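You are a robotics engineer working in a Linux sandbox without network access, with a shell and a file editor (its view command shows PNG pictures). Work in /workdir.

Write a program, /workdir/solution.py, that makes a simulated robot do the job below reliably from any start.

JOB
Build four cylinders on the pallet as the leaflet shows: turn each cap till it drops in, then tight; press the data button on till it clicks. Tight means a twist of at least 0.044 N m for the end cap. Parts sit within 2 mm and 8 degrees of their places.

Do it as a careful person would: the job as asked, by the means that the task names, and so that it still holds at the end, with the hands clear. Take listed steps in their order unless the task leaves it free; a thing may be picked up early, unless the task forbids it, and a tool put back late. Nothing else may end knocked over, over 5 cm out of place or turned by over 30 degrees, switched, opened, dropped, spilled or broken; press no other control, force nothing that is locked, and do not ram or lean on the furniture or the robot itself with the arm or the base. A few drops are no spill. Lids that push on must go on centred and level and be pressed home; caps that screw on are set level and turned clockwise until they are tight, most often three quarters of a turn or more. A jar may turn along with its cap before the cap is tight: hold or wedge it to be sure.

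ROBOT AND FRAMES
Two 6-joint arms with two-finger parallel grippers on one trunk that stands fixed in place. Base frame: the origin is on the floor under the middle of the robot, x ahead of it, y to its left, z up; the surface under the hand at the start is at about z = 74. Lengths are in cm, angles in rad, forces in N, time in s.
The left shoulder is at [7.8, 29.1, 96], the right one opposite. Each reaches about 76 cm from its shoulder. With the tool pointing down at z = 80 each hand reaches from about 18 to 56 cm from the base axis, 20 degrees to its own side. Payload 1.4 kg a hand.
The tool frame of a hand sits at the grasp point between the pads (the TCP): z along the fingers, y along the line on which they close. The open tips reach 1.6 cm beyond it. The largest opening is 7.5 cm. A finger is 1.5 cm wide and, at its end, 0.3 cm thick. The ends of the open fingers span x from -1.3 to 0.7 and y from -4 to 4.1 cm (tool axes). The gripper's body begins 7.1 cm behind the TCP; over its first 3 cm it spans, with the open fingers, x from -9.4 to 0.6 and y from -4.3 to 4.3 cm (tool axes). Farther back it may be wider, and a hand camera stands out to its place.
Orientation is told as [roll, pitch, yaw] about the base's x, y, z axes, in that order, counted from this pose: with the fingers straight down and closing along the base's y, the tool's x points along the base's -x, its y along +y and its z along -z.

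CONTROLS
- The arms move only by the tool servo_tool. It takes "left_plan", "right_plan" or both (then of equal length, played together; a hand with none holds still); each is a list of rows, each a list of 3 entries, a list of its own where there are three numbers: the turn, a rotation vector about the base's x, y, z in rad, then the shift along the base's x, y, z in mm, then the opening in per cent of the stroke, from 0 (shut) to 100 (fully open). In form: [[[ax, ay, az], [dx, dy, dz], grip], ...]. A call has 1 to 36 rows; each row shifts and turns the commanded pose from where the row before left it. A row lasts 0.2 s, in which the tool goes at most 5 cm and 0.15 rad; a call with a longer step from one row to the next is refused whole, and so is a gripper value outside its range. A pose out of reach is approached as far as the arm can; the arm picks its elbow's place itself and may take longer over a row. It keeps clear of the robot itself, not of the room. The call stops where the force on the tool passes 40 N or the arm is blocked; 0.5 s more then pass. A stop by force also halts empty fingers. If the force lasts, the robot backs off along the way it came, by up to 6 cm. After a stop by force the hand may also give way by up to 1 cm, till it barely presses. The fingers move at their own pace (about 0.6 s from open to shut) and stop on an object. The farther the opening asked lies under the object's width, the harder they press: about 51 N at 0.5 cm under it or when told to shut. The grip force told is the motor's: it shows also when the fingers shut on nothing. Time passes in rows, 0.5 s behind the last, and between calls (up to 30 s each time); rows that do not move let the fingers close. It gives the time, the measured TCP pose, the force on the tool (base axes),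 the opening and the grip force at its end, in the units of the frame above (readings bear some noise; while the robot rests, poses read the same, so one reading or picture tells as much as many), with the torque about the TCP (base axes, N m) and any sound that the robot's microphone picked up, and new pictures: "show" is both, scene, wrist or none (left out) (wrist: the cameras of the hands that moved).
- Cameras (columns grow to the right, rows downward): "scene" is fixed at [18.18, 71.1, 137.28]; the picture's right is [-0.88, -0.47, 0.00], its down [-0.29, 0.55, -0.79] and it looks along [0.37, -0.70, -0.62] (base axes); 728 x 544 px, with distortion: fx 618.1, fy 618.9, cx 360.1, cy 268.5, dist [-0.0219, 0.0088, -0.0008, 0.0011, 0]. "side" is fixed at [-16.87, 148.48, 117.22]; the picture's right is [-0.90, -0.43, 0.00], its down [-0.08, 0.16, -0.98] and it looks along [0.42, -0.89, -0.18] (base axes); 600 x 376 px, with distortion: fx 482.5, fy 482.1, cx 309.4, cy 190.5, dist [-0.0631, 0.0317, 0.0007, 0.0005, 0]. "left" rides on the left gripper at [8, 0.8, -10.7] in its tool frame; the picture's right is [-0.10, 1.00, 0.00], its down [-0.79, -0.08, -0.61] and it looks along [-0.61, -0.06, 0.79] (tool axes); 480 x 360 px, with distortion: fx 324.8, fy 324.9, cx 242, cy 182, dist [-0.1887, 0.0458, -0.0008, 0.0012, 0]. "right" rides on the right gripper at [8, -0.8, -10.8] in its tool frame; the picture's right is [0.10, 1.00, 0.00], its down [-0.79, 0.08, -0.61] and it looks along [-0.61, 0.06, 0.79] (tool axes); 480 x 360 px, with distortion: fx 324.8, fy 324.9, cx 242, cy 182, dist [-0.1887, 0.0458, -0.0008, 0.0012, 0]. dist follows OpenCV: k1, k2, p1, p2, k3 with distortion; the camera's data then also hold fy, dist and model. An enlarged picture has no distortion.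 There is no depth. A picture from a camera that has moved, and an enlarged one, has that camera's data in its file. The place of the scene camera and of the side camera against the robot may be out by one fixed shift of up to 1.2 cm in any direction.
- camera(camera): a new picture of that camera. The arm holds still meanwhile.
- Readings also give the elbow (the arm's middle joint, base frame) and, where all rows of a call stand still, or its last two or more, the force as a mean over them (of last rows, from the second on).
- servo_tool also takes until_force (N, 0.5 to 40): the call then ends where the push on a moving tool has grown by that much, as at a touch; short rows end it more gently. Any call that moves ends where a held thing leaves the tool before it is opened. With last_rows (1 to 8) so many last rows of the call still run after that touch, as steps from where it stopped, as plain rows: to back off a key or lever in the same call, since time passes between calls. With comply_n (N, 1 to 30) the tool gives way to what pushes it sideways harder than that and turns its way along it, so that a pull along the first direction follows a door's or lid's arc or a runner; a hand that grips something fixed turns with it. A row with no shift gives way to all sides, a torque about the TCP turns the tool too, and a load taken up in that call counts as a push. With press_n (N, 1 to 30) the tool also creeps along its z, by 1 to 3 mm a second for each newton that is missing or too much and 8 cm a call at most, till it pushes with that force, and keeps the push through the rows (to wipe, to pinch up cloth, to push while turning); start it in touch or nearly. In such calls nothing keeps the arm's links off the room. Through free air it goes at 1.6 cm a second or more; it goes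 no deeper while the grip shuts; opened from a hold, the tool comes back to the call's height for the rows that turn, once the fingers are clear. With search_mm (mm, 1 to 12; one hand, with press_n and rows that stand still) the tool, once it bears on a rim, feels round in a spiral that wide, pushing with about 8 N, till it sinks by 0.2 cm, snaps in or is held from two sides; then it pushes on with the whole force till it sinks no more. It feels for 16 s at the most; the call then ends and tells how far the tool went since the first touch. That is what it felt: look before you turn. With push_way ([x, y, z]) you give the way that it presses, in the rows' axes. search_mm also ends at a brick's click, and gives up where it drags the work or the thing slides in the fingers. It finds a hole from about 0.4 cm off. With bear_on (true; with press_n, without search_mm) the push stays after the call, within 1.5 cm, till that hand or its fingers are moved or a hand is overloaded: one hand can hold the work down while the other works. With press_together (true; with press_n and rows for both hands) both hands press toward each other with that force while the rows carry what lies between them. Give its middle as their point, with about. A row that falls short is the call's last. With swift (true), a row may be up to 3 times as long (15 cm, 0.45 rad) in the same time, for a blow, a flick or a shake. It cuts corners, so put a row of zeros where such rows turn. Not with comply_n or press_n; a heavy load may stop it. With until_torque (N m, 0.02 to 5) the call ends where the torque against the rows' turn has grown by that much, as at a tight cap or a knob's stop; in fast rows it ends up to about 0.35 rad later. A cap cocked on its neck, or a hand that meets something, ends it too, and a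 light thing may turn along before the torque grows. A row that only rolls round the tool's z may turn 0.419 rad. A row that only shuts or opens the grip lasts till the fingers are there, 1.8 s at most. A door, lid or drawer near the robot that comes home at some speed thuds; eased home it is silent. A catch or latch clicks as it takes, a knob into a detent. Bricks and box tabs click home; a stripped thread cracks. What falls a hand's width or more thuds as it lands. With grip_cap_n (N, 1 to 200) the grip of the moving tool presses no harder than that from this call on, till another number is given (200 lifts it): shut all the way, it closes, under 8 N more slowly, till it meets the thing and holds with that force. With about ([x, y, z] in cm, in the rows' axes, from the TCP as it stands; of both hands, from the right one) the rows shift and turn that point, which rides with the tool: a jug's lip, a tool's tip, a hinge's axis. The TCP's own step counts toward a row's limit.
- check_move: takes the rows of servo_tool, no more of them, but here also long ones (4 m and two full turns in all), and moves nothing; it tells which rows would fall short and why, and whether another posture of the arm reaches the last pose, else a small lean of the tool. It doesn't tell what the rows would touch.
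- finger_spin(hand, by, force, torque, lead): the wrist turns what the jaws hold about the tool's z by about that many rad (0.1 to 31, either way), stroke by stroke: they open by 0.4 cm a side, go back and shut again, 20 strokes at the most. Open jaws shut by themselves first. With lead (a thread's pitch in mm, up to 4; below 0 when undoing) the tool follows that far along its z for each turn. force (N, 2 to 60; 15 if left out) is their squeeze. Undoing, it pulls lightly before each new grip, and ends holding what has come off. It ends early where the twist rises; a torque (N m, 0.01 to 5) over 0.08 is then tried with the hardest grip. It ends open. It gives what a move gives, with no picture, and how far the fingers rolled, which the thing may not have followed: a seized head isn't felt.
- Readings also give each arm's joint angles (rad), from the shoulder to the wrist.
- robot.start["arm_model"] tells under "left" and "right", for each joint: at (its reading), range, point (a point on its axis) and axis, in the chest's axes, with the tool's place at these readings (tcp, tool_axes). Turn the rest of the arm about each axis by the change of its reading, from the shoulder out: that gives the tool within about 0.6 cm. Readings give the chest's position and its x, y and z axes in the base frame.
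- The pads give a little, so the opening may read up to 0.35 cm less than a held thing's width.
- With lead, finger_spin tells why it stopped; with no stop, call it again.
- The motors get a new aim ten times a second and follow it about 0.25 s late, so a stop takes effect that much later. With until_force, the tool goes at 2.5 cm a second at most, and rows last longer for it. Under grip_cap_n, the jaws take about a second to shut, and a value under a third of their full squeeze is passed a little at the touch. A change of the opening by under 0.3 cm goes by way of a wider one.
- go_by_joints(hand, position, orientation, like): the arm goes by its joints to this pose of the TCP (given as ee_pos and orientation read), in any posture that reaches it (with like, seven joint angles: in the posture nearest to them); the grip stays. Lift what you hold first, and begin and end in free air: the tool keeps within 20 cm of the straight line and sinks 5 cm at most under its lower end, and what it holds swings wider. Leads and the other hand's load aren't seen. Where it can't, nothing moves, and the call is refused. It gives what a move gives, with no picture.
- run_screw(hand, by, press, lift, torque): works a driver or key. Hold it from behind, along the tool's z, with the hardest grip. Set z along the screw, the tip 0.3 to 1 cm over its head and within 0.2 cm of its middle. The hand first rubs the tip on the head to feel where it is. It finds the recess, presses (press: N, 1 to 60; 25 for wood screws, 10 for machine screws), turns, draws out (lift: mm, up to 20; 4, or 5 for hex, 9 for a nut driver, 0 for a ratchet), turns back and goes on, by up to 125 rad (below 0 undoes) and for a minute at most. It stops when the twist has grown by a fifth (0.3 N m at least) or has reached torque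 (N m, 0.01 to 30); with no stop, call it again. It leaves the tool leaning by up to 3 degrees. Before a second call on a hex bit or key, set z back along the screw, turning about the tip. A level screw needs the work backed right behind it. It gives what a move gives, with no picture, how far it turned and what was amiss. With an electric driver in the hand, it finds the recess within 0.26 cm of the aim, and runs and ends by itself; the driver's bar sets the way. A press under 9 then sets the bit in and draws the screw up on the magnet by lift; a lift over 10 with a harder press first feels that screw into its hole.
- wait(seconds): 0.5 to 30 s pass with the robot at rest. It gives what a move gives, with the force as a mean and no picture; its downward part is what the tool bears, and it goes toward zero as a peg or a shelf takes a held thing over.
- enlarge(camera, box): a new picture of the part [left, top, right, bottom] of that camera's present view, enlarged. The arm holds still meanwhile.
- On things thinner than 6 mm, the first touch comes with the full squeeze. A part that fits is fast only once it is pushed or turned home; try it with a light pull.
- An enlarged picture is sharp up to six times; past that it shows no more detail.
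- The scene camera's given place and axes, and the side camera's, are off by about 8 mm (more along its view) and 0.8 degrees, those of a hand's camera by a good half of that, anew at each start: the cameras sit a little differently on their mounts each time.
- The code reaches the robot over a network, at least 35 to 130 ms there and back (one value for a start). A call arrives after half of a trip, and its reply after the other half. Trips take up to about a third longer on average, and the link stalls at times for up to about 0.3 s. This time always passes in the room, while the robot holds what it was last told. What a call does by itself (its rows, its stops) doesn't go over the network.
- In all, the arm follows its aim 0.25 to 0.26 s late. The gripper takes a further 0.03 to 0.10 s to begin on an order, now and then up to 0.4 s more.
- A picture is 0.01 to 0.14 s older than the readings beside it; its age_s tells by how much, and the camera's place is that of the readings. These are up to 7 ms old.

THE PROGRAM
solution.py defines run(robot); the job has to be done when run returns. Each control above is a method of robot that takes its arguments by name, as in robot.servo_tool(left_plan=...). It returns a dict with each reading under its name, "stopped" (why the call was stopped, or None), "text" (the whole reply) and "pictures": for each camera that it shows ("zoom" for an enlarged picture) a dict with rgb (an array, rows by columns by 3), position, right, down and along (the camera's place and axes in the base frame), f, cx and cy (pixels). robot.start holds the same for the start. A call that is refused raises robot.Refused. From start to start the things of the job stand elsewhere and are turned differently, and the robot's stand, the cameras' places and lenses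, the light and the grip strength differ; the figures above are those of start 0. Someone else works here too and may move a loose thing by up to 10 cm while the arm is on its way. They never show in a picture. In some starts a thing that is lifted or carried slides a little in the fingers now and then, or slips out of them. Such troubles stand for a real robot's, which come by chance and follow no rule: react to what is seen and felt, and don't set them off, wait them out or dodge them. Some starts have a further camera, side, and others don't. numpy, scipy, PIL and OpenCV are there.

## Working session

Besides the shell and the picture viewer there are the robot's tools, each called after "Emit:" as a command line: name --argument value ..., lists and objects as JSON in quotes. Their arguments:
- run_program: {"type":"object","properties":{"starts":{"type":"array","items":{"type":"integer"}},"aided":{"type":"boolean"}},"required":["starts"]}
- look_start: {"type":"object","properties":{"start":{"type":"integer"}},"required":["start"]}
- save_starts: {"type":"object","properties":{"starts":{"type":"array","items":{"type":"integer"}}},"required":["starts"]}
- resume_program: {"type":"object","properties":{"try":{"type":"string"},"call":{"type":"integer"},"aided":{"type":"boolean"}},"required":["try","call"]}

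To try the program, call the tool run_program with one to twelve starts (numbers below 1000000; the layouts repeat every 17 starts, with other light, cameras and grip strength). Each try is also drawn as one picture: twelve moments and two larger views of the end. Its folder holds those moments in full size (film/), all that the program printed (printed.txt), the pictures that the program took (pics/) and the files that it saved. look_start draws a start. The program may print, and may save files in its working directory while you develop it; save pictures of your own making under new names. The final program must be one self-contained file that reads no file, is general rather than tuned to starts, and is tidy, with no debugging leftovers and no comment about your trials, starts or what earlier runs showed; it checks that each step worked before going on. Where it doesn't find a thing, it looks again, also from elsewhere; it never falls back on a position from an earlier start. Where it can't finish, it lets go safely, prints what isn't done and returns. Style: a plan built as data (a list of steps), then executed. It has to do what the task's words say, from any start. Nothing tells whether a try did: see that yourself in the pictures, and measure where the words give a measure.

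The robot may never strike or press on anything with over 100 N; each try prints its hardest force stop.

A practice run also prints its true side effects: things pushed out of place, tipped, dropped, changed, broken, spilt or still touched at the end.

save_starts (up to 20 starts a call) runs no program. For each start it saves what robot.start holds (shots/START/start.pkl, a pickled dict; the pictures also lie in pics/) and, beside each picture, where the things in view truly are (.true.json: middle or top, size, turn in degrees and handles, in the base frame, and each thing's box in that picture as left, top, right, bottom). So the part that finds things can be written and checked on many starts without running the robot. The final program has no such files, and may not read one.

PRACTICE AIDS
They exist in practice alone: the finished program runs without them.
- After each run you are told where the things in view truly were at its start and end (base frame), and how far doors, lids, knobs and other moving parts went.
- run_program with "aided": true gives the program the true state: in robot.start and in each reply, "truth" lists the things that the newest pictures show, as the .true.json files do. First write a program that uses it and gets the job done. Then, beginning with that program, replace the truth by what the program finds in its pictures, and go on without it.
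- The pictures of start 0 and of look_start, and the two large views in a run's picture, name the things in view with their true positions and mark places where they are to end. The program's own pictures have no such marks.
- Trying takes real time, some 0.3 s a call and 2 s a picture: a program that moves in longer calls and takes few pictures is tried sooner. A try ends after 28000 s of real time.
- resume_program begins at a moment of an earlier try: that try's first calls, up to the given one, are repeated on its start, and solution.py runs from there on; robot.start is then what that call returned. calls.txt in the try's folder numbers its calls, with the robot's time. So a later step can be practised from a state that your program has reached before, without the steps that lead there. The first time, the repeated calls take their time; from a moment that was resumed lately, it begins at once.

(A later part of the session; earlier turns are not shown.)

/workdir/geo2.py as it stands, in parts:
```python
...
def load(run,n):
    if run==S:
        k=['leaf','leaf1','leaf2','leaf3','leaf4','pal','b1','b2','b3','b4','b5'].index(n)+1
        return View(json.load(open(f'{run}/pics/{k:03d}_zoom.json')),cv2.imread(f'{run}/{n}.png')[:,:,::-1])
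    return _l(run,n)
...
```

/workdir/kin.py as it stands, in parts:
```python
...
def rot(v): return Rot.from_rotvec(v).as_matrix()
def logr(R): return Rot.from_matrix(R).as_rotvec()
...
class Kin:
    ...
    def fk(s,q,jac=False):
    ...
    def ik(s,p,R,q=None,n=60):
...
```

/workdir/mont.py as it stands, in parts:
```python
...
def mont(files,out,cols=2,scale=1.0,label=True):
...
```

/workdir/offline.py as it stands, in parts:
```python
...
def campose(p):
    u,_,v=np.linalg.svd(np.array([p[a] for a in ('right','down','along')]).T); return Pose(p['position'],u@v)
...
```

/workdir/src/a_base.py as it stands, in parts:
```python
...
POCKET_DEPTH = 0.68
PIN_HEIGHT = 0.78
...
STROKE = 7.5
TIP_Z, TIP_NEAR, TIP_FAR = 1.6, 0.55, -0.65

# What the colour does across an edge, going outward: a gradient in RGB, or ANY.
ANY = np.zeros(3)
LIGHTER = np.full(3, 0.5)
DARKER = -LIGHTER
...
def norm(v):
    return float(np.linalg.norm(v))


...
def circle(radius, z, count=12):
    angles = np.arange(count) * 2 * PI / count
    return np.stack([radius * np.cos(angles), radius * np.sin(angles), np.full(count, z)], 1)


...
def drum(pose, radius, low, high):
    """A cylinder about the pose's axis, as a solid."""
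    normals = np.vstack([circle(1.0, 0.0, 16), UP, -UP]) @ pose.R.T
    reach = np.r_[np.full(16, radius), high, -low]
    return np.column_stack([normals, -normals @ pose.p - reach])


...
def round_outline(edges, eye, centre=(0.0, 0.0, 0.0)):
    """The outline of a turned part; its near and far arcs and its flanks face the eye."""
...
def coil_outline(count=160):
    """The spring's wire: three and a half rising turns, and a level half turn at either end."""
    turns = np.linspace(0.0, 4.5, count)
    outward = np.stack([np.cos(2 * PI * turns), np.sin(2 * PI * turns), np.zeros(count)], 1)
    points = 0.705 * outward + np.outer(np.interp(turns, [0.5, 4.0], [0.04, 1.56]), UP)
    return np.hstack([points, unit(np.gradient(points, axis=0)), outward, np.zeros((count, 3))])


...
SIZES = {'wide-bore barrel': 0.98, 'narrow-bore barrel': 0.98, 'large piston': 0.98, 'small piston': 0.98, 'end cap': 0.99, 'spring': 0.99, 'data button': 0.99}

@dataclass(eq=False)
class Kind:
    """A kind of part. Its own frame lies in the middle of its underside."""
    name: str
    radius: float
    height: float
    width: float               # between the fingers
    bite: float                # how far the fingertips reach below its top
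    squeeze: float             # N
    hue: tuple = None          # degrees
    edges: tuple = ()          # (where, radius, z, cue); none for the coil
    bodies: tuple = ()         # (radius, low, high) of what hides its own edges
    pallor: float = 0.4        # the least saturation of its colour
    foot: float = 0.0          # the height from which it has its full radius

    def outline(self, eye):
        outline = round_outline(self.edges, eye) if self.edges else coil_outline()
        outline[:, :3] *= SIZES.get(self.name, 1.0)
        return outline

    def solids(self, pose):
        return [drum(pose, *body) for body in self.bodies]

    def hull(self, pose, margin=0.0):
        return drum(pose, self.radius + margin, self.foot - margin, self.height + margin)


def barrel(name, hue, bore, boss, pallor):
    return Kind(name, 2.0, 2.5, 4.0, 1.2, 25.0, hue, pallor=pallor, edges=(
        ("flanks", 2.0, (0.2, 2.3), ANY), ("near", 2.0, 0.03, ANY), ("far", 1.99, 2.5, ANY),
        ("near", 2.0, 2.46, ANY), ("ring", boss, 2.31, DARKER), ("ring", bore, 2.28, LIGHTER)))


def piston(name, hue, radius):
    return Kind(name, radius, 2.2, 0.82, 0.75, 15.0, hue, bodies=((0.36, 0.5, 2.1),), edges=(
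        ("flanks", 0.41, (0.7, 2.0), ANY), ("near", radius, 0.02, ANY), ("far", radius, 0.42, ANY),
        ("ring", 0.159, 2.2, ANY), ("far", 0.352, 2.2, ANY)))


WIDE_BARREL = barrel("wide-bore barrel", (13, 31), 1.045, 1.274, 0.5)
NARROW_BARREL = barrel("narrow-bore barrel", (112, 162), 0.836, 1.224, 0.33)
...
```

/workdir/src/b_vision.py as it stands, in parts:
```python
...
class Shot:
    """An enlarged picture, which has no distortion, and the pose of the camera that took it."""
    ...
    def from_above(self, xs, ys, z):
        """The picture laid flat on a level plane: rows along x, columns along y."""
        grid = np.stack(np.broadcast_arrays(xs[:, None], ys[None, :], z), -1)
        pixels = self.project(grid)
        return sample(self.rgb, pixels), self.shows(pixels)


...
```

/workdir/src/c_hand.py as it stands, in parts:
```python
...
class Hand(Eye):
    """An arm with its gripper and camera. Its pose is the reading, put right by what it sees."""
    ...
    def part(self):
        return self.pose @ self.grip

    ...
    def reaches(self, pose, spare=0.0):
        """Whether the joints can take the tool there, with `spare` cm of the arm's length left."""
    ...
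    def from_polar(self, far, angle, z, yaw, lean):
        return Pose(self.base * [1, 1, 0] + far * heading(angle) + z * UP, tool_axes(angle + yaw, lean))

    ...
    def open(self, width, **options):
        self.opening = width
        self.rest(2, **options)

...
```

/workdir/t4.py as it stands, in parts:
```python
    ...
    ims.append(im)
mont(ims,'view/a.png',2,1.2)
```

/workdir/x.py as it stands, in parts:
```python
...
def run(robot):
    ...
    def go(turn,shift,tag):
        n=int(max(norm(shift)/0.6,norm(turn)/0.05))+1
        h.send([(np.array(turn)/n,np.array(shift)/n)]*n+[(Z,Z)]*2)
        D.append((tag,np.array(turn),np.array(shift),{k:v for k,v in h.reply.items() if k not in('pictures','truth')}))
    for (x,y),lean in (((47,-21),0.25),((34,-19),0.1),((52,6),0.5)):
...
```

```bash
cd /workdir; cat > an2.py <<'E'
import pickle,numpy as np
from kin import *
np.set_printoptions(precision=2,suppress=True,linewidth=200)
S=pickle.load(open('shots/1/start.pkl','rb')); K=Kin(S['arm_model']['right'])
D=pickle.load(open('runs/024_start1/stiff.pkl','rb'))
print(D[0][3].keys()); print(D[3][3]['text'])
rows=[];seg=-1
for tag,w,d,r in D:
    q=np.array(r['right_joint angles'])[[0,1,3,4,5,6]]; p,R,J=K.fk(q,True)
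    if tag: pc,Rc,p0=p.copy(),R.copy(),p.copy(); seg+=1; print('new',p,r['right_ee_pos'],q); out=(p-[6,-30,0])*[1,1,0]; out/=np.linalg.norm(out); A=np.array([out,np.cross([0,0,1],out),[0,0,1]]); e0=np.array(r['right_ee_pos'])
    pc=pc+d; Rc=rot(w)@Rc; qc=K.ik(pc,Rc,q)
    F=np.array(r['right_force']);T=np.array(r['right_wrist_torque']); J[:3]/=100
    tau=J.T@np.r_[F,T]
    print('cmd',A@(pc-p0),'at',A@(np.array(r['right_ee_pos'])-e0),'rot',np.degrees(A@logr(R@Rc.T)),'F',A@F,'T',A@T,'dq',1000*(qc-q),'tau',tau)
    rows.append((seg,qc-q,tau))
for j in range(6):
    X=np.array([[dq[j]]+[s==k for k in range(3)] for s,dq,t in rows],float); y=np.array([t[j] for s,dq,t in rows]); c=np.linalg.lstsq(X,y,rcond=None)[0]; print(j,c,np.std(X@c-y),np.std(y))
E
python3 an2.py
```

```text
dict_keys(['stopped', 'text', 't', 'left_ee_pos', 'left_orientation', 'left_force', 'left_mean force', 'left_wrist_torque', 'left_grip_width', 'left_grasp_force', 'left_joint angles', 'left_elbow', 'right_ee_pos', 'right_orientation', 'right_force', 'right_mean force', 'right_wrist_torque', 'right_grip_width', 'right_grasp_force', 'right_joint angles', 'right_elbow', "right joints allow a turn about the tool's z of", 'chest position', 'chest axes'])
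t: 124.6
left_ee_pos: [22.19, 40.0, 100.92]
left_orientation: [-0.005, -0.188, 0.297]
left_force: [-0.1, -0.4, -0.1]
left_mean force: [0.24, 0.08, -0.03]
left_wrist_torque: [0.0, -0.06, 0.02]
left_grip_width: 1.66
left_grasp_force: 0.2
left_joint angles: [-0.541, -0.307, 0.0, 1.951, 1.316, 1.52, -0.241]
left_elbow: [0.88, 26.89, 121.2]
right_ee_pos: [46.41, -20.72, 76.08]
right_orientation: [-0.012, -0.228, 0.218]
right_force: [0.8, -0.6, -0.2]
right_mean force: [-0.94, -0.62, -0.3]
right_wrist_torque: [0.02, -0.02, -0.01]
right_grip_width: 0.0
right_grasp_force: 40.2
right_joint angles: [0.23, 0.747, 0.0, 1.696, 0.469, 1.585, 0.012]
right_elbow: [25.4, -25.4, 115.4]
right joints allow a turn about the tool's z of: [2.094, -2.094]
chest position: [0.01, 0.01, 96.0]
chest axes: [[1.0, 0.0, 0.0], [0.0, 1.0, 0.0], [0.0, 0.0, 1.0]]
new [ 46.62 -21.06  76.44] [46.64, -21.08, 76.42] [0.22 0.74 1.7  0.47 1.58 0.  ]
cmd [0. 0. 0.] at [0. 0. 0.] rot [0. 0. 0.] F [-0.52 -0.5   0.1 ] T [0.02 0.05 0.02] dq [0. 0. 0. 0. 0. 0.] tau [-0.19  0.11  0.23  0.17  0.06 -0.04]
cmd [ 0.5 -0.   0. ] at [0.59 0.07 0.03] rot [ 0.03 -0.4  -0.05] F [-2.29  0.3   1.5 ] T [0.04 0.05 0.01] dq [-1.07  1.57 -1.14  6.55 -0.03 -2.07] tau [ 0.14 -0.11  0.61  0.59 -0.09  0.01]
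cmd [0. 0. 0.] at [-0.16  0.02 -0.35] rot [-0.    0.34 -0.  ] F [-3.06  0.06  1.4 ] T [0.02 0.01 0.  ] dq [-0. -9. -1.  4. -0. -0.] tau [ 0.02  0.06  0.91  0.74 -0.03  0.01]
cmd [0.  0.5 0. ] at [-0.15  0.4  -0.34] rot [ 0.12  0.34 -0.04] F [ 0.65 -0.76 -0.2 ] T [ 0.02 -0.02 -0.01] dq [ 3.91 -8.78 -1.43  4.39  2.78  2.58] tau [-0.33 -0.07 -0.23 -0.18  0.11 -0.02]
cmd [0. 0. 0.] at [-0.16  0.09 -0.35] rot [ 0.02  0.34 -0.05] F [ 1.01 -0.53 -1.2 ] T [-0.02  0.07  0.02] dq [-1. -9. -1.  4.  0. -2.] tau [-0.2   0.34 -0.07 -0.17  0.1  -0.05]
cmd [ 0.   0.  -0.6] at [ 0.2   0.11 -0.4 ] rot [ 0.03 -0.63 -0.05] F [0.65 0.16 0.2 ] T [0.   0.05 0.01] dq [-1.    4.49  1.12  5.39 -0.   -2.  ] tau [ 0.08 -0.16 -0.25 -0.11 -0.03 -0.  ]
cmd [ 0.   0.  -1.2] at [ 0.18  0.09 -0.77] rot [ 0.03 -0.57 -0.05] F [-0.34  0.79  3.  ] T [-0.01 -0.02 -0.01] dq [-1.    9.3   2.69 -1.98 -0.   -2.  ] tau [ 0.32 -1.14 -0.54  0.02 -0.11  0.04]
cmd [ 0.   0.  -1.8] at [ 0.18  0.09 -0.8 ] rot [ 0.03 -0.52 -0.05] F [-1.27  1.2   5.3 ] T [-0.01  0.02  0.03] dq [ -1.    22.41   5.71 -19.12  -0.    -2.  ] tau [ 0.53 -1.83 -0.63  0.25 -0.19  0.02]
cmd [ 0.   0.  -2.4] at [ 0.2   0.09 -0.86] rot [ 0.03 -0.52 -0.05] F [-3.11  0.28  9.1 ] T [ 0.01 -0.   -0.06] dq [ -1.    36.82   8.2  -36.02  -0.    -2.  ] tau [ 0.06 -2.99 -0.75  0.62 -0.02  0.07]
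cmd [-0.6  0.  -2.4] at [ 0.16  0.1  -0.85] rot [ 0.04 -1.43 -0.05] F [0.67 0.26 8.  ] T [-0.02  0.07 -0.01] dq [ -0.91  31.37  18.52 -24.89   0.02  -1.91] tau [ 0.1  -3.26 -1.95 -0.25 -0.01  0.01]
cmd [-0.6  0.  -3. ] at [ 0.16  0.08 -0.88] rot [ 0.04 -1.32 -0.05] F [-0.68  0.15 11.3 ] T [-0.    0.08 -0.01] dq [ -0.91  44.32  20.46 -41.79   0.02  -1.91] tau [ 0.05 -4.27 -2.11  0.03  0.    0.01]
cmd [-1.2  0.  -3. ] at [ 0.1   0.1  -0.88] rot [ 0.04 -2.52 -0.05] F [-0.29  0.06 10.8 ] T [-0.01  0.06 -0.03] dq [ -0.82  43.42  24.16 -23.58   0.04  -1.83] tau [-0.   -4.17 -2.21 -0.13  0.03  0.02]
cmd [-1.2  0.  -3.6] at [ 0.11  0.09 -0.91] rot [ 0.04 -2.52 -0.05] F [-1.7   0.17 13.7 ] T [-0.    0.08  0.  ] dq [ -0.82  56.91  25.56 -38.48   0.04  -1.83] tau [ 0.07 -5.01 -2.26  0.17  0.   -0.  ]
cmd [-1.2  0.6 -3.6] at [ 0.11  0.33 -0.9 ] rot [-0.17 -2.41  0.05] F [-1.18 -2.1  14.6 ] T [0.11 0.04 0.05] dq [  6.89  57.17  23.01 -37.96  -1.53   8.48] tau [-0.82 -5.51 -2.69 -0.02  0.27 -0.12]
cmd [-1.2 -0.6 -3.6] at [ 0.1 -0.  -0.9] rot [ 0.74 -2.4   0.03] F [-3.17  2.34 14.3 ] T [-0.02  0.09 -0.02] dq [ -8.53  56.9   23.6  -38.68  10.61 -11.13] tau [ 0.95 -4.93 -1.79  0.52 -0.36  0.12]
cmd [-1.2  0.  -3.6] at [ 0.08  0.15 -0.89] rot [ 0.77 -2.4   0.14] F [-2.54 -0.36 14.9 ] T [0.03 0.08 0.05] dq [  2.18  56.91  23.56 -38.48  14.04   1.17] tau [-0.1  -5.31 -2.18  0.34  0.02 -0.06]
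cmd [-1.2  0.  -3.6] at [ 0.1   0.16 -0.89] rot [ 0.44 -2.38 -0.58] F [-3.77 -0.4  12.8 ] T [ 0.06  0.08 -0.06] dq [ -0.34  56.53  24.38 -39.32   4.47 -11.98] tau [-0.22 -4.22 -1.22  0.7   0.04  0.06]
cmd [-1.2  0.  -3.6] at [ 0.1   0.11 -0.91] rot [ 0.32 -2.45  0.77] F [-1.82  0.09 14.6 ] T [0.01 0.11 0.06] dq [ -0.31  57.36  22.57 -36.96   8.58  11.33] tau [ 0.1  -5.31 -2.37  0.21 -0.03 -0.06]
cmd [-1.2  0.  -3.6] at [ 0.09  0.17 -0.9 ] rot [ 0.15 -2.58 -0.33] F [-3.33  0.22 13.5 ] T [0.09 0.08 0.  ] dq [ -2.82  58.91  23.56 -37.48   0.04  -8.83] tau [ 0.1  -4.6  -1.57  0.56 -0.1   0.03]
cmd [-1.2  0.  -3.6] at [ 0.13  0.12 -0.89] rot [ 0.2  -2.87 -0.25] F [-3.27  0.51 13.7 ] T [ 0.01  0.01 -0.06] dq [ -0.9   59.53  19.29 -28.83   1.84  -5.86] tau [ 0.16 -4.77 -1.68  0.55 -0.06  0.08]
cmd [-1.2  0.  -3.6] at [ 0.07  0.16 -0.9 ] rot [ 0.2  -2.12 -0.02] F [-1.75 -0.03 14.6 ] T [ 0.04  0.08 -0.04] dq [ -2.74  55.36  28.94 -47.31   2.25  -3.79] tau [-0.05 -5.35 -2.47  0.07  0.    0.04]
cmd [-1.2  0.  -3.6] at [ 0.09  0.11 -0.9 ] rot [ 0.18 -2.64 -0.13] F [-4.73  0.84 13.7 ] T [0.05 0.01 0.01] dq [ -0.82  59.91  16.56 -30.47   2.04  -3.83] tau [ 0.36 -4.45 -1.11  0.82 -0.17  0.04]
cmd [-1.2  0.  -3.6] at [ 0.11  0.07 -0.9 ] rot [-0.25 -2.57 -0.28] F [-3.04  0.16 13.1 ] T [-0.03  0.09 -0.02] dq [ -3.47  58.94  21.56 -35.49  -6.08  -7.12] tau [ 0.05 -4.49 -1.58  0.51 -0.02  0.02]
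cmd [-1.2  0.  -3.6] at [ 0.11  0.28 -0.87] rot [ 0.51 -2.6   0.21] F [-0.35  0.28 11.9 ] T [0.11 0.13 0.03] dq [ -2.18  59.55  23.01 -37.02   8.16  -0.53] tau [ 0.15 -4.53 -2.37 -0.08 -0.1  -0.01]
cmd [-1.2  0.  -3.6] at [ 0.11  0.12 -0.89] rot [-0.39 -2.58  0.06] F [-3.57  0.07 14.4 ] T [-0.02  0.03  0.  ] dq [ -4.82  58.91  23.56 -37.48  -7.96  -1.83] tau [ 0.03 -4.97 -1.73  0.54  0.06 -0.02]
cmd [0. 0. 0.] at [0.25 0.02 0.24] rot [-0.44 -0.86  0.06] F [-2.13 -0.35  1.2 ] T [-0.04 -0.02 -0.05] dq [-3.  8. -5. 12. -8.  0.] tau [-0.2  -0.09  0.54  0.48  0.11  0.02]
new [ 34.07 -19.01  77.05] [34.03, -19.02, 77.01] [0.38 0.48 2.12 0.43 1.59 0.01]
cmd [0. 0. 0.] at [0. 0. 0.] rot [0. 0. 0.] F [-0.41  0.59  0.9 ] T [-0.02 -0.   -0.02] dq [0. 0. 0. 0. 0. 0.] tau [ 0.16 -0.18  0.03  0.11 -0.07  0.04]
cmd [0.5 0.  0. ] at [ 0.43 -0.03 -0.15] rot [-0.    0.11  0.  ] F [-0.89 -0.62  0.5 ] T [-0.02 -0.02  0.01] dq [-0.12 -2.03 -7.73  7.75 -0.01 -0.12] tau [-0.18  0.    0.27  0.2   0.12 -0.04]
cmd [0. 0. 0.] at [-0.14  0.   -0.3 ] rot [-0.01  0.63 -0.  ] F [ 1.71 -0.02 -0.9 ] T [0.   0.03 0.  ] dq [ -0. -13.   0.   2.  -0.  -0.] tau [-0.01 -0.05 -0.56 -0.4   0.   -0.  ]
cmd [-0.   0.5  0. ] at [-0.09  0.45 -0.23] rot [-0.04  0.5  -0.01] F [ 1.6 -0.3 -0.3] T [-0.02  0.02  0.04] dq [  1.26 -10.73  -0.46   2.47  -0.38   1.18] tau [-0.06 -0.2  -0.61 -0.37  0.08 -0.06]
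cmd [0. 0. 0.] at [-0.11  0.08 -0.23] rot [ 0.02  0.4  -0.11] F [ 1.45  0.4  -1.2 ] T [-0.01  0.02  0.  ] dq [-2. -9.  0.  2.  0. -4.] tau [ 0.12  0.07 -0.41 -0.36 -0.05  0.02]
cmd [ 0.   0.  -0.6] at [ 0.12  0.06 -0.55] rot [ 0.03 -0.12 -0.11] F [-0.41  0.05  0.8 ] T [-0.01  0.03  0.  ] dq [-2.   -0.8   1.84  0.96 -0.   -3.99] tau [ 0.02 -0.12  0.08  0.14  0.    0.  ]
cmd [ 0.   0.  -1.2] at [ 0.08  0.06 -1.16] rot [ 0.01 -0.12  0.  ] F [-0.15  0.7   0.6 ] T [-0.01  0.    0.04] dq [-1.99 -0.22  2.12  0.1  -0.   -1.99] tau [ 0.25 -0.14 -0.02  0.05 -0.11 -0.01]
cmd [ 0.   0.  -1.8] at [ 0.12  0.04 -1.43] rot [ 0.01 -0.12  0.  ] F [-1.13  0.12  4.4 ] T [-0.01 -0.02 -0.03] dq [ -2.     8.75   4.83 -11.58   0.    -2.  ] tau [ 0.01 -1.03 -0.19  0.34 -0.    0.03]
cmd [ 0.   0.  -2.4] at [ 0.12  0.05 -1.46] rot [ 0.01 -0.12  0.  ] F [-1.56  0.4   9.4 ] T [ 0.02  0.   -0.01] dq [ -2.    27.06   7.98 -33.05  -0.    -2.  ] tau [ 0.11 -2.34 -0.73  0.55 -0.07  0.02]
cmd [-0.6 -0.  -2.4] at [ 0.08  0.01 -1.45] rot [ 0.02 -0.86 -0.11] F [1.63 0.87 9.2 ] T [-0.01  0.1  -0.03] dq [  0.15  21.83  18.33 -25.15   0.02  -1.85] tau [ 0.23 -2.83 -2.   -0.16 -0.1   0.06]
cmd [-0.6 -0.  -3. ] at [ 0.08  0.01 -1.48] rot [ 0.02 -0.8  -0.11] F [-0.7   1.24 14.4 ] T [-0.02  0.06  0.01] dq [  0.15  39.88  20.94 -46.81   0.02  -1.85] tau [ 0.38 -3.85 -1.82  0.44 -0.15  0.03]
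cmd [-1.2 -0.  -3. ] at [ 0.04  0.04 -1.48] rot [ 0.03 -1.78  0.  ] F [-0.1   0.57 14.5 ] T [-0.01  0.09 -0.02] dq [ -1.7   37.13  30.03 -36.16   0.03  -1.7 ] tau [ 0.15 -3.98 -2.1   0.26 -0.05  0.03]
cmd [-1.2 -0.  -3.6] at [ 0.03  0.02 -1.51] rot [ 0.03 -1.66 -0.11] F [-0.64  0.57 18.4 ] T [-0.03  0.06 -0.08] dq [  0.3   54.93  30.09 -56.02   0.03  -1.7 ] tau [ 0.09 -4.97 -2.47  0.42 -0.01  0.09]
cmd [-1.2  0.6 -3.6] at [ 0.02  0.22 -1.48] rot [-0.17 -1.55  0.2 ] F [-1.14 -1.81 18.6 ] T [0.09 0.08 0.06] dq [ 10.31  55.24  29.47 -57.36  -1.95  14.21] tau [-0.48 -4.89 -2.24  0.58  0.26 -0.14]
cmd [-1.2 -0.6 -3.6] at [ 0.04 -0.07 -1.51] rot [ 0.92 -1.65 -0.  ] F [-1.2   1.87 17.9 ] T [-0.05  0.13  0.  ] dq [ -8.72  54.9   30.16 -56.37  15.01 -10.61] tau [ 0.56 -4.66 -2.08  0.62 -0.26  0.08]
cmd [-1.2 -0.  -3.6] at [ 0.02  0.11 -1.5 ] rot [ 0.77 -1.65  0.21] F [-0.77 -1.96 19.6 ] T [0.12 0.06 0.05] dq [  3.3   54.93  30.09 -56.02  14.03   5.3 ] tau [-0.54 -5.29 -2.59  0.47  0.21 -0.12]
cmd [-1.2 -0.  -3.6] at [ 0.04  0.12 -1.5 ] rot [ 0.63 -1.62 -0.37] F [-1.65 -0.1  17.4 ] T [ 0.04  0.15 -0.04] dq [  2.42  54.44  31.08 -57.2   10.13  -5.33] tau [-0.07 -4.4  -1.79  0.74  0.02  0.04]
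cmd [-1.2 -0.  -3.6] at [ 0.03  0.02 -1.51] rot [ 0.22 -1.52  1.11] F [-0.91  0.14 18.5 ] T [0.01 0.08 0.08] dq [ -0.84  53.31  35.3  -61.71   5.89  17.91] tau [ 0.12 -4.94 -2.35  0.52 -0.02 -0.08]
cmd [-1.2 -0.  -3.6] at [ 0.04  0.07 -1.51] rot [ 0.44 -1.49 -0.29] F [-2.38 -0.04 18.7 ] T [ 0.    0.06 -0.03] dq [  2.3   51.93  37.09 -63.02   7.03  -3.7 ] tau [-0.04 -4.72 -1.76  0.86  0.03  0.02]
cmd [-1.2 -0.  -3.6] at [ 0.08  0.1  -1.5 ] rot [ 0.42 -1.89 -0.31] F [-1.41 -0.31 18.5 ] T [ 0.06  0.02 -0.02] dq [  2.17  55.5   29.04 -51.54   6.78  -3.81] tau [-0.11 -4.9  -2.12  0.68  0.01  0.01]
cmd [-1.2 -0.  -3.6] at [ 0.02  0.12 -1.51] rot [ 0.4  -1.26  0.17] F [-3.78 -0.88 20.6 ] T [ 0.04  0.04 -0.03] dq [  0.43  52.12  37.88 -68.     7.29   2.4 ] tau [-0.29 -4.97 -1.52  1.08  0.14 -0.01]
cmd [-1.2 -0.  -3.6] at [ 0.06  0.09 -1.51] rot [ 0.4  -1.71  0.05] F [-2.2 -1.5 19.7] T [ 0.13  0.06 -0.03] dq [  2.3   54.93  34.09 -59.02   7.03   2.3 ] tau [-0.48 -5.05 -2.01  0.81  0.15 -0.03]
cmd [-1.2 -0.  -3.6] at [ 0.03 -0.   -1.52] rot [-0.18 -1.66 -0.18] F [-1.16  1.42 18.1 ] T [-0.05  0.14 -0.04] dq [ -1.87  54.9   32.1  -58.02  -3.52  -4.58] tau [ 0.39 -4.71 -2.12  0.62 -0.21  0.1 ]
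cmd [-1.2 -0.  -3.6] at [ 0.02  0.11 -1.51] rot [ 0.78 -1.63  0.08] F [-0.69  0.16 18.4 ] T [ 0.06  0.1  -0.02] dq [  4.45  55.8   31.44 -58.33  13.57   4.19] tau [ 0.03 -4.94 -2.42  0.47  0.01  0.01]
cmd [-1.2 -0.  -3.6] at [ 0.04  0.06 -1.5 ] rot [-0.46 -1.73 -0.  ] F [-1.02  0.4  17.7 ] T [-0.02  0.07  0.  ] dq [ -4.7   54.93  34.09 -59.02  -8.97  -3.7 ] tau [ 0.12 -4.71 -2.2   0.51  0.02 -0.01]
cmd [0. 0. 0.] at [-0.16 -0.08 -0.46] rot [-0.24  0.52  0.09] F [-0.19  0.07 -1.2 ] T [-0.07 -0.05 -0.03] dq [ -0. -16.  -3.  10.  -4.   2.] tau [-0.01  0.33  0.22 -0.03  0.06  0.03]
new [51.59  5.58 76.29] [51.55, 5.56, 76.2] [ 0.67  1.15  0.95  0.55  1.58 -0.  ]
cmd [0. 0. 0.] at [0. 0. 0.] rot [0. 0. 0.] F [1.47 0.75 0.5 ] T [-0.01  0.01  0.03] dq [0. 0. 0. 0. 0. 0.] tau [ 0.46 -0.56 -0.6  -0.37 -0.13  0.  ]
cmd [0.5 0.  0. ] at [0.64 0.04 0.36] rot [ 0.   -0.46  0.06] F [-2.23 -0.42 -0.4 ] T [-0.   -0.04  0.01] dq [ -1.03   9.98 -12.95  10.97  -0.01  -0.02] tau [-0.23  0.62  0.76  0.51  0.07 -0.03]
cmd [0. 0. 0.] at [-0.09  0.05 -0.36] rot [-0.    0.23 -0.  ] F [ 2.72 -0.09 -0.1 ] T [-0.01  0.03 -0.01] dq [-0.   -5.   -8.99 10.   -0.   -0.  ] tau [-0.06 -0.46 -0.77 -0.59  0.03 -0.  ]
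cmd [-0.   0.5  0. ] at [-0.14  0.35 -0.37] rot [-0.04  0.23  0.12] F [ 0.37 -0.67  0.  ] T [ 0.01 -0.01  0.02] dq [  2.29  -2.75 -11.52  10.4    1.41   4.18] tau [-0.37 -0.08 -0.12 -0.09  0.09 -0.04]
cmd [0. 0. 0.] at [-0.13  0.08 -0.38] rot [-0.1   0.23  0.  ] F [ 2.41  0.65 -0.6 ] T [ 0.01 -0.01 -0.02] dq [ -1.    -3.   -12.99  11.99  -2.    -0.  ] tau [ 0.36 -0.16 -0.56 -0.52 -0.11  0.05]
cmd [ 0.   0.  -0.6] at [-0.13  0.09 -0.41] rot [-0.1   0.23  0.  ] F [ 2.76 -1.01  2.2 ] T [-0.02  0.   -0.04] dq [-1.    7.2  -8.54 -2.66 -2.   -0.  ] tau [-0.62 -1.78 -1.54 -0.8   0.21 -0.02]
cmd [ 0.   0.  -1.2] at [-0.11  0.06 -0.43] rot [-0.1   0.11  0.  ] F [1.32 0.23 3.7 ] T [-0.03  0.05 -0.02] dq [ -1.    17.83  -4.92 -14.9   -2.    -0.  ] tau [ 0.11 -2.28 -1.52 -0.53  0.01  0.01]
cmd [ 0.   0.  -1.8] at [-0.12  0.09 -0.46] rot [-0.1   0.23  0.12] F [0.03 0.36 4.6 ] T [-0.02  0.04 -0.02] dq [ -3.    28.87  -5.13 -27.74  -2.    -0.  ] tau [ 0.19 -2.52 -1.42 -0.31 -0.02  0.02]
cmd [ 0.   0.  -2.4] at [-0.12  0.13 -0.48] rot [-0.1   0.11  0.  ] F [-3.45 -0.35  6.6 ] T [ 0.    0.04 -0.03] dq [ -1.    40.32  -3.15 -39.18  -2.    -0.  ] tau [-0.23 -2.94 -0.98  0.34  0.09  0.01]
cmd [-0.6 -0.  -2.4] at [-0.19  0.13 -0.48] rot [-0.09 -0.97  0.12] F [-0.32  0.25  5.5 ] T [-0.03  0.05 -0.01] dq [ -2.97  33.27   2.03 -18.31  -1.98   0.03] tau [ 0.13 -2.94 -1.59 -0.31  0.01 -0.  ]
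cmd [-0.6 -0.  -3. ] at [-0.19  0.12 -0.52] rot [-0.09 -1.15  0.12] F [-1.76 -0.15  8.6 ] T [-0.02  0.04 -0.01] dq [ -2.97  47.31   1.13 -28.46  -1.98   0.03] tau [-0.09 -4.39 -2.13 -0.24  0.07 -0.01]
cmd [-1.2 -0.  -3. ] at [-0.24  0.13 -0.52] rot [-0.09 -2.06  0.12] F [-0.46  0.23  7.4 ] T [-0.01  0.1  -0.02] dq [ -2.93  37.65  12.76 -14.42  -1.97   0.06] tau [ 0.11 -3.92 -2.11 -0.42 -0.    0.01]
cmd [-1.2 -0.  -3.6] at [-0.24  0.11 -0.56] rot [-0.09 -2.12  0.12] F [-1.65  0.65  8.9 ] T [-0.04  0.06  0.01] dq [ -2.93  50.23  13.08 -26.34  -1.97   0.06] tau [ 0.39 -4.55 -2.25 -0.31 -0.06 -0.01]
cmd [-1.2  0.6 -3.6] at [-0.24  0.36 -0.57] rot [-0.18 -2.18  0.22] F [-3.71 -0.53  8.7 ] T [0.05 0.08 0.03] dq [  3.47  50.51  11.48 -23.84   0.44   8.1 ] tau [-0.26 -4.   -1.51  0.2   0.05 -0.03]
cmd [-1.2 -0.6 -3.6] at [-0.25  0.   -0.57] rot [ 0.27 -2.17  0.23] F [-3.06  1.12  9.  ] T [-0.04  0.02 -0.04] dq [ -9.34  50.28  10.01 -22.42   1.62  -6.98] tau [ 0.6  -4.36 -1.87 -0.04 -0.12  0.06]
cmd [-1.2 -0.  -3.6] at [-0.25  0.13 -0.56] rot [ 0.28 -2.17  0.4 ] F [-3.11 -0.74  9.3 ] T [0.02 0.05 0.03] dq [ -0.93  50.24  10.08 -22.33   7.03   3.06] tau [-0.39 -4.48 -1.92 -0.02  0.1  -0.05]
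cmd [-1.2 -0.  -3.6] at [-0.25  0.1  -0.56] rot [-0.12 -2.11 -0.33] F [-4.43 -0.47  7.5 ] T [-0.03  0.1  -0.05] dq [ -3.76  49.9   13.79 -26.77  -6.52  -7.31] tau [-0.32 -3.17 -0.87  0.48  0.13  0.01]
cmd [-1.2 -0.  -3.6] at [-0.2   0.3  -0.53] rot [ 0.04 -2.23  0.74] F [ 3.57 -0.63  7.8 ] T [0.06 0.16 0.09] dq [ -4.12  51.33  12.62 -24.69   4.55   7.45] tau [-0.28 -4.9  -3.48 -1.32  0.03 -0.08]
cmd [-1.2 -0.  -3.6] at [-0.2   0.07 -0.56] rot [-0.18 -2.35 -0.07] F [-0.51  0.65  7.4 ] T [-0.06  0.07 -0.07] dq [ -2.93  52.23   8.08 -19.34  -4.97  -1.94] tau [ 0.3  -3.94 -2.13 -0.44 -0.    0.05]
cmd [-1.2 -0.  -3.6] at [-0.18  0.1  -0.57] rot [-0.03 -2.58 -0.11] F [-6.24  0.94  8.3 ] T [-0.03  0.06  0.01] dq [ -2.96  55.19   0.23 -10.45  -3.06  -3.92] tau [ 0.56 -3.29 -0.6   0.85 -0.12  0.01]
cmd [-1.2 -0.  -3.6] at [-0.26  0.09 -0.57] rot [-0.07 -2.24 -0.01] F [-3.25  0.38  9.8 ] T [-0.03  0.04 -0.03] dq [ -2.9   52.61   8.33 -21.96  -2.87  -1.96] tau [ 0.19 -4.74 -2.06 -0.12  0.    0.02]
cmd [-1.2 -0.  -3.6] at [-0.22  0.09 -0.55] rot [-0.08 -2.52 -0.01] F [-3.82  0.95  8.7 ] T [0.01 0.08 0.02] dq [ -2.93  55.23   1.08 -12.34  -2.97  -1.94] tau [ 0.57 -3.98 -1.48  0.21 -0.16  0.02]
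cmd [-1.2 -0.  -3.6] at [-0.21  0.05 -0.57] rot [-0.67 -2.12 -0.  ] F [-4.84  1.11  9.  ] T [-0.03  0.06 -0.05] dq [ -5.47  48.3   14.97 -26.24 -12.9    0.91] tau [ 0.6  -3.95 -1.26  0.42 -0.14  0.08]
cmd [-1.2 -0.  -3.6] at [-0.23  0.19 -0.57] rot [ 0.61 -2.29  0.16] F [-1.73 -0.43  9.2 ] T [0.06 0.09 0.01] dq [ -0.4   50.74   9.67 -20.37   9.96  -2.79] tau [-0.23 -4.67 -2.29 -0.29  0.06 -0.01]
cmd [-1.2 -0.  -3.6] at [-0.23  0.06 -0.57] rot [-0.61 -2.35 -0.  ] F [-2.65  0.67  8.9 ] T [-0.05  0.01  0.  ] dq [ -4.93  52.23   6.08 -17.33 -11.97   1.06] tau [ 0.39 -4.39 -1.98 -0.13 -0.03 -0.01]
cmd [ 0. -0.  0.] at [-0.04  0.02  0.02] rot [-0.49  0.    0.11] F [-3.51  0.71 -0.4 ] T [-0.05 -0.03 -0.04] dq [-3.  2. -7.  5. -8.  3.] tau [ 0.37  0.88  1.16  0.81 -0.05  0.04]
0 [-69.72  -0.03   0.02  -0.07] 0.23680146168493812 0.3098840072126153
1 [-78.77  -0.31  -0.58  -0.21] 0.49398394831809 2.0425389427444722
2 [-69.62  -0.22  -0.03  -1.19] 0.5398155948151449 1.0037122716086722
3 [-7.5   0.1   0.1  -0.22] 0.3705260756110393 0.45165449492954685
4 [-0.31 -0.02  0.    0.  ] 0.10835146079818646 0.10883286151380583
5 [-7.29 -0.01  0.    0.  ] 0.03228909355241279 0.04733518243121275
```

```bash
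cd /workdir
ls view | head -50; ls shots/0 shots/0/pics; cat offline.py; cat mont.py; python3 - <<'E'
import json,glob,numpy as np
for n in range(17):
    f=glob.glob(f'/workdir/shots/{n}/pics/*scene.true.json')
    T={}
    for g in glob.glob(f'/workdir/shots/{n}/pics/*.true.json'):
        d=json.load(open(g)); d=d['things'] if isinstance(d,dict) else d
        for t in d: T[tuple(t['centre'])]=t
    T=list(T.values()); P=np.array([t['centre'][:2] for t in T]); R=np.array([max(t['size'][:2])/2 for t in T])
    ok=[i for i,t in enumerate(T) if 'pallet' not in t['name']]
    gap=min((np.linalg.norm(P[i]-P[j])-R[i]-R[j],T[i]['name'],T[j]['name']) for i in ok for j in ok if i<j)
    r=sorted([min(np.linalg.norm(P[i]-[6,30]),np.linalg.norm(P[i]-[6,-30])).round() for i in ok])
    print(n,len(T),set(t['name'] for t in T)-{'workpiece pallet','wide-bore barrel','narrow-bore barrel','large piston','small piston','coil spring','end cap'},round(gap[0],1),r[:2],r[-4:])
E
```

```text
a.png
b.png
g_brass.png
g_button.png
g_cap.png
g_green.png
g_orange.png
g_red.png
sc0.png
sc12.png
sc4.png
sc8.png
shots/0:
pics
start.pkl

shots/0/pics:
000_left.json
000_left.png
000_left.true.json
000_right.json
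000_right.png
000_right.true.json
000_scene.json
000_scene.png
000_scene.true.json
000_side.json
000_side.png
000_side.true.json
"""helpers to use src/ offline"""
import glob,json,pickle,os
src=''.join(open(f).read() for f in sorted(glob.glob('/workdir/src/[a-z]_*.py')))
exec(compile(src,'src','exec'))
def pic(run,n):
    f=glob.glob(f'{run}/pics/{n:03d}_*.json')[0]; p=json.load(open(f)); p['rgb']=cv2.imread(f[:-4]+'png')[:,:,::-1]; return p
def campose(p):
    u,_,v=np.linalg.svd(np.array([p[a] for a in ('right','down','along')]).T); return Pose(p['position'],u@v)
def draw(shot,outline,pose,solids=(),image=None,k=2):
    im=cv2.resize(shot.rgb,None,fx=k,fy=k).astype(np.uint8)[:,:,::-1].copy()
    pts,px,n,c=visible_part(shot,outline,pose,solids)
    if len(px):
        d=nearest_edges(shot.rgb if image is None else image,px,n,c,2.5)
        for a,e in zip(px,d): cv2.circle(im,tuple(int(q) for q in (a*k+(k-1)/2).round()),k,(255,255,0) if abs(e)<1.1 else (255,0,255),-1)
    return im
import sys,cv2,numpy as np
def mont(files,out,cols=2,scale=1.0,label=True):
    ims=[cv2.imread(f) if isinstance(f,str) else f for f in files]
    h=max(i.shape[0] for i in ims); w=max(i.shape[1] for i in ims)
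    rows=(len(ims)+cols-1)//cols
    M=np.zeros((rows*h,cols*w,3),np.uint8)
    for k,i in enumerate(ims):
        r,c=divmod(k,cols); M[r*h:r*h+i.shape[0],c*w:c*w+i.shape[1]]=i
        if label and isinstance(files[k],str): cv2.putText(M,files[k].split('/')[-1][:-4],(c*w+3,r*h+int(14/scale)),0,0.5/scale,(255,0,255),max(1,int(1/scale)))
    if scale!=1: M=cv2.resize(M,None,fx=scale,fy=scale,interpolation=cv2.INTER_AREA)
    cv2.imwrite(out,M)
if __name__=='__main__':
    mont(sys.argv[4:],sys.argv[1],int(sys.argv[2]),float(sys.argv[3]))
0 16 set() 3.4 [np.float64(22.0), np.float64(28.0)] [np.float64(51.0), np.float64(53.0), np.float64(55.0), np.float64(56.0)]
1 16 set() 3.4 [np.float64(22.0), np.float64(26.0)] [np.float64(45.0), np.float64(47.0), np.float64(53.0), np.float64(53.0)]
2 16 set() 2.9 [np.float64(29.0), np.float64(31.0)] [np.float64(48.0), np.float64(50.0), np.float64(53.0), np.float64(59.0)]
3 16 set() 2.5 [np.float64(25.0), np.float64(29.0)] [np.float64(52.0), np.float64(55.0), np.float64(56.0), np.float64(57.0)]
4 16 set() 2.7 [np.float64(26.0), np.float64(27.0)] [np.float64(49.0), np.float64(51.0), np.float64(55.0), np.float64(62.0)]
5 16 set() 3.5 [np.float64(19.0), np.float64(24.0)] [np.float64(47.0), np.float64(48.0), np.float64(50.0), np.float64(52.0)]
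6 16 set() 2.7 [np.float64(23.0), np.float64(25.0)] [np.float64(53.0), np.float64(58.0), np.float64(58.0), np.float64(59.0)]
7 16 set() 2.3 [np.float64(19.0), np.float64(21.0)] [np.float64(37.0), np.float64(41.0), np.float64(44.0), np.float64(46.0)]
8 16 set() 2.6 [np.float64(18.0), np.float64(22.0)] [np.float64(47.0), np.float64(50.0), np.float64(51.0), np.float64(54.0)]
9 16 set() 3.2 [np.float64(20.0), np.float64(22.0)] [np.float64(42.0), np.float64(49.0), np.float64(50.0), np.float64(54.0)]
10 16 set() 2.7 [np.float64(22.0), np.float64(23.0)] [np.float64(47.0), np.float64(50.0), np.float64(52.0), np.float64(54.0)]
11 16 set() 2.2 [np.float64(23.0), np.float64(27.0)] [np.float64(39.0), np.float64(41.0), np.float64(49.0), np.float64(50.0)]
12 16 set() 2.8 [np.float64(23.0), np.float64(31.0)] [np.float64(54.0), np.float64(59.0), np.float64(60.0), np.float64(61.0)]
13 16 set() 2.4 [np.float64(24.0), np.float64(27.0)] [np.float64(55.0), np.float64(57.0), np.float64(58.0), np.float64(60.0)]
14 16 set() 3.6 [np.float64(26.0), np.float64(29.0)] [np.float64(55.0), np.float64(55.0), np.float64(58.0), np.float64(64.0)]
15 16 set() 2.2 [np.float64(12.0), np.float64(18.0)] [np.float64(35.0), np.float64(42.0), np.float64(45.0), np.float64(50.0)]
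16 16 set() 3.7 [np.float64(25.0), np.float64(30.0)] [np.float64(57.0), np.float64(57.0), np.float64(58.0), np.float64(66.0)]
```

```bash
cd /workdir; cat > top.py <<'E'
import sys; from offline import *; from mont import mont
ims=[]
for n in map(int,sys.argv[1:]):
    p=pickle.load(open(f'shots/{n}/start.pkl','rb'))['pictures']['scene']; s=Shot(p,campose(p))
    xs=np.arange(85,10,-.2); ys=np.arange(60,-60,-.2); im,ok=s.from_above(xs,ys,74.); im=(im*ok[...,None]).astype(np.uint8)[:,:,::-1].copy()
    for g in glob.glob(f'shots/{n}/pics/*.true.json'):
        d=json.load(open(g)); d=d['things'] if isinstance(d,dict) else d
        for t in d: cv2.circle(im,(int((60-t['centre'][1])*5),int((85-t['centre'][0])*5)),int(max(t['size'][:2])*2.5)+1,(255,0,255),1)
    cv2.putText(im,str(n),(5,20),0,.7,(0,255,255),2); ims.append(im)
mont(ims,'view/a.png',2)
E
python3 top.py 2 4 14 15 16 6
```

```text
(no output)
```

View /workdir/view/a.png

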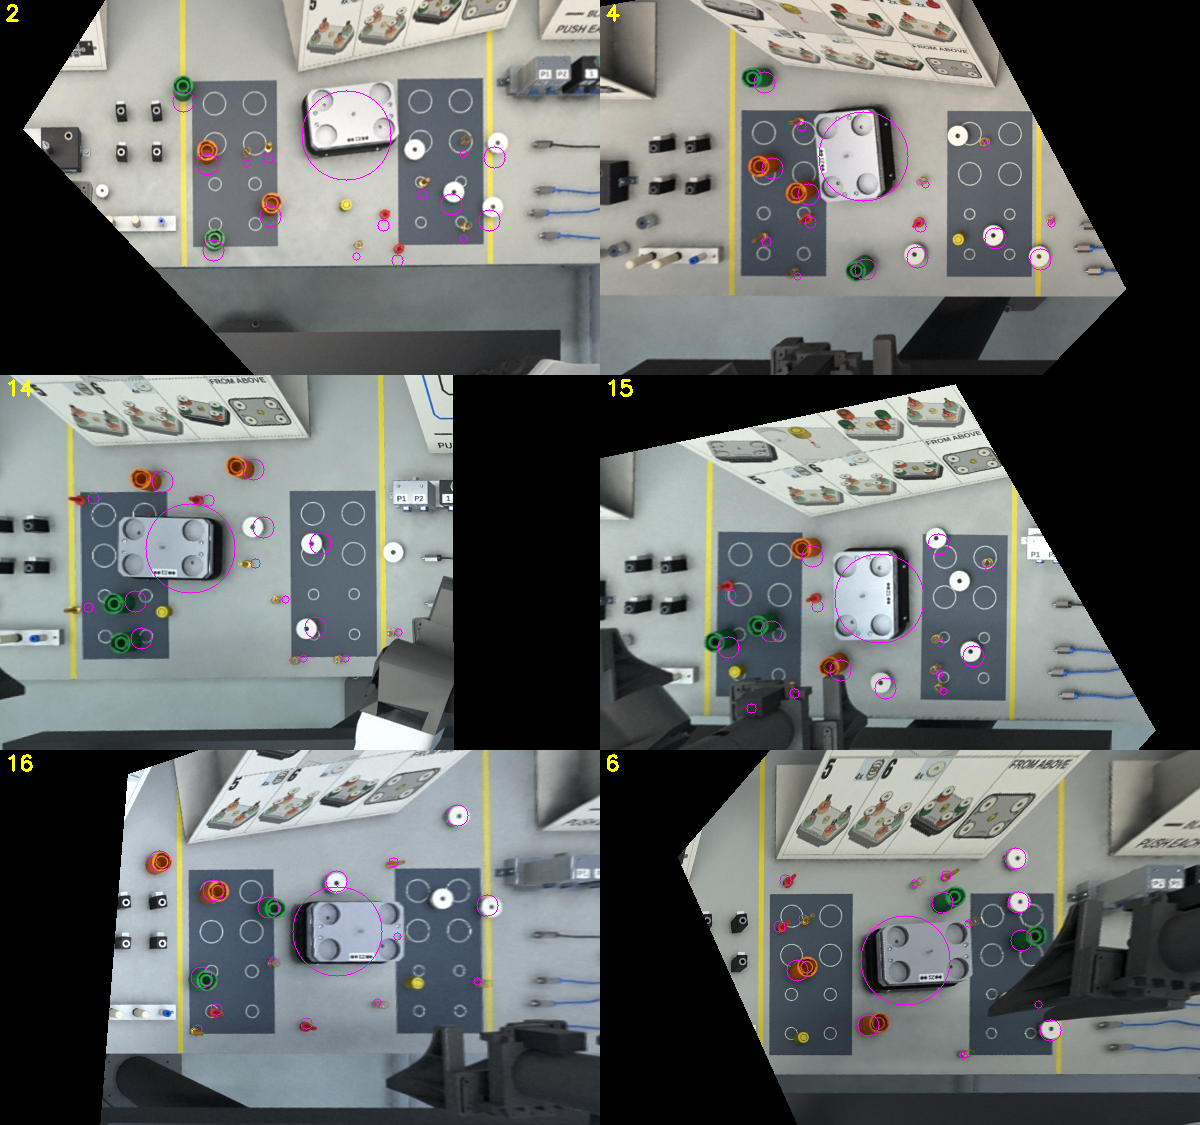

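```bash
cd /workdir; nproc; python3 - <<'E'
import re
s=open('src/a_base.py').read()
s=s.replace('''TIP_Z, TIP_NEAR, TIP_FAR = 1.6, 0.55, -0.65
''','''TIP_Z, TIP_NEAR, TIP_FAR = 1.6, 0.55, -0.65
JOINTS = [0, 1, 3, 4, 5, 6]                # which of the joint readings belong to real joints
STIFFNESS = np.array([8e3, 8e3, 8e3, 1e3, 1e3, 1e3])   # of the joints, N cm per rad
''')
a=s.index('@dataclass(eq=False)\nclass Kind'); 
s=s[:a]+'''@dataclass(eq=False)
class Kind:
    """A kind of part. Its own frame lies in the middle of its underside."""
    name: str
    count: int
    radius: float
    height: float
    width: float               # between the fingers
    bite: float                # how far the fingertips reach below its top
    squeeze: float             # N
    mouth: float               # its height over the plate when it meets the rim of its place,
    let_go: float              # when the fingers may open,
    seat: float                # and when it is home
    hue: tuple = None          # degrees
    pallor: float = 0.4        # the least saturation of its colour
    edges: tuple = ()          # (where, radius, z, cue); none for the coil
    bodies: tuple = ()         # (radius, low, high) of what hides its own edges
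    foot: float = 0.0          # the height from which it has its full radius

    def outline(self, eye):
        outline = round_outline(self.edges, eye) if self.edges else coil_outline()
        outline[:, :3] *= SIZES.get(self.name, 1.0)
        return outline

    def solids(self, pose):
        return [drum(pose, *body) for body in self.bodies]

    def hull(self, pose, margin=0.0):
        return drum(pose, self.radius + margin, self.foot - margin, self.height + margin)


def barrel(name, hue, pallor, bore, boss):
    return Kind(name, count=2, radius=2.0, height=2.5, width=4.0, bite=1.2, squeeze=30.0,
                mouth=0.0, let_go=-POCKET_DEPTH, seat=-POCKET_DEPTH, hue=hue, pallor=pallor, edges=(
                    ("flanks", 2.0, (0.2, 2.3), ANY), ("near", 2.0, 0.03, ANY), ("far", 1.99, 2.5, ANY),
                    ("near", 2.0, 2.46, ANY), ("ring", boss, 2.31, DARKER), ("ring", bore, 2.28, LIGHTER)))


def piston(name, hue, radius):
    return Kind(name, count=2, radius=radius, height=2.2, width=0.82, bite=0.7, squeeze=15.0,
                mouth=1.62, let_go=0.7, seat=-0.43, hue=hue, bodies=((0.36, 0.5, 2.1),), edges=(
                    ("flanks", 0.41, (0.7, 2.0), ANY), ("near", radius, 0.02, ANY),
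                    ("far", radius, 0.42, ANY), ("ring", 0.159, 2.2, ANY), ("far", 0.352, 2.2, ANY)))


WIDE_BARREL = barrel("wide-bore barrel", (13, 31), 0.5, 1.045, 1.274)
NARROW_BARREL = barrel("narrow-bore barrel", (112, 162), 0.33, 0.836, 1.224)
LARGE_PISTON = piston("large piston", (-14, 11), 1.0)
SMALL_PISTON = piston("small piston", (30, 50), 0.8)
SPRING = Kind("spring", count=4, radius=0.75, height=1.6, width=1.5, bite=0.65, squeeze=8.0,
              mouth=1.62, let_go=1.05, seat=0.0, hue=(29, 50), pallor=0.17)
BUTTON = Kind("data button", count=1, radius=1.1, height=1.33, width=2.2, bite=0.65, squeeze=40.0,
              mouth=PIN_HEIGHT, let_go=0.0, seat=0.0, hue=(46, 66), edges=(
                  ("flanks", 1.1, (0.2, 1.1), ANY), ("near", 1.1, 0.02, ANY), ("far", 1.1, 1.22, ANY),
                  ("ring", 0.6, 1.33, DARKER), ("ring", 0.696, 1.33, LIGHTER)))
CAP = Kind("end cap", count=4, radius=2.0, height=0.8, width=4.0, bite=0.25, squeeze=30.0,
           mouth=1.82, let_go=1.4, seat=1.4, foot=0.52, edges=(
               ("ring", 2.003, 0.8, DARKER), ("near", 2.0, 0.5, ANY), ("ring", 0.464, 0.8, LIGHTER)))
KINDS = (BUTTON, WIDE_BARREL, NARROW_BARREL, LARGE_PISTON, SMALL_PISTON, SPRING, CAP)
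'''
open('src/a_base.py','w').write(s)
E
python3 - <<'E'
import os; os.chdir('/workdir')
from offline import *
S=pickle.load(open('shots/1/start.pkl','rb'))
class R: start=S
h=Hand(R,'right')
for r in (30,40,46,50,53,56,58,60,62):
    out=[]
    for lean in (0.1,0.2,0.3,0.4,0.5,0.6,0.7):
        ok=[y for y in np.arange(0,1.6,0.05) if all(h.reaches(h.from_polar(r,0.5,z,s*y,lean),0.5) for z in (81.5,84) for s in (1,-1))]
        out.append(int(np.degrees(max(ok))) if ok else None)
    print(r,out)
print({n:pickle.load(open(f'shots/{n}/start.pkl','rb'))['chest position'] for n in (0,2,5,16)}, S['arm_model']['right'].keys())
E
```

```text
2
30 [88, 88, 88, 88, 88, 88, 88]
40 [88, 88, 88, 88, 88, 88, 88]
46 [88, 88, 88, 88, 88, 88, 88]
50 [88, 88, 88, 88, 88, 88, 88]
53 [None, None, 54, 68, 74, 77, 77]
56 [None, None, None, 28, 51, 60, 65]
58 [None, None, None, None, 31, 48, 57]
60 [None, None, None, None, None, 31, 45]
62 [None, None, None, None, None, None, 31]
{0: [0.02, 0.01, 96.0], 2: [-0.01, 0.01, 95.99], 5: [0.0, 0.0, 96.01], 16: [0.01, 0.01, 95.99]} dict_keys(['at', 'range', 'point', 'axis', 'slides', 'tcp', 'tool_axes'])
```

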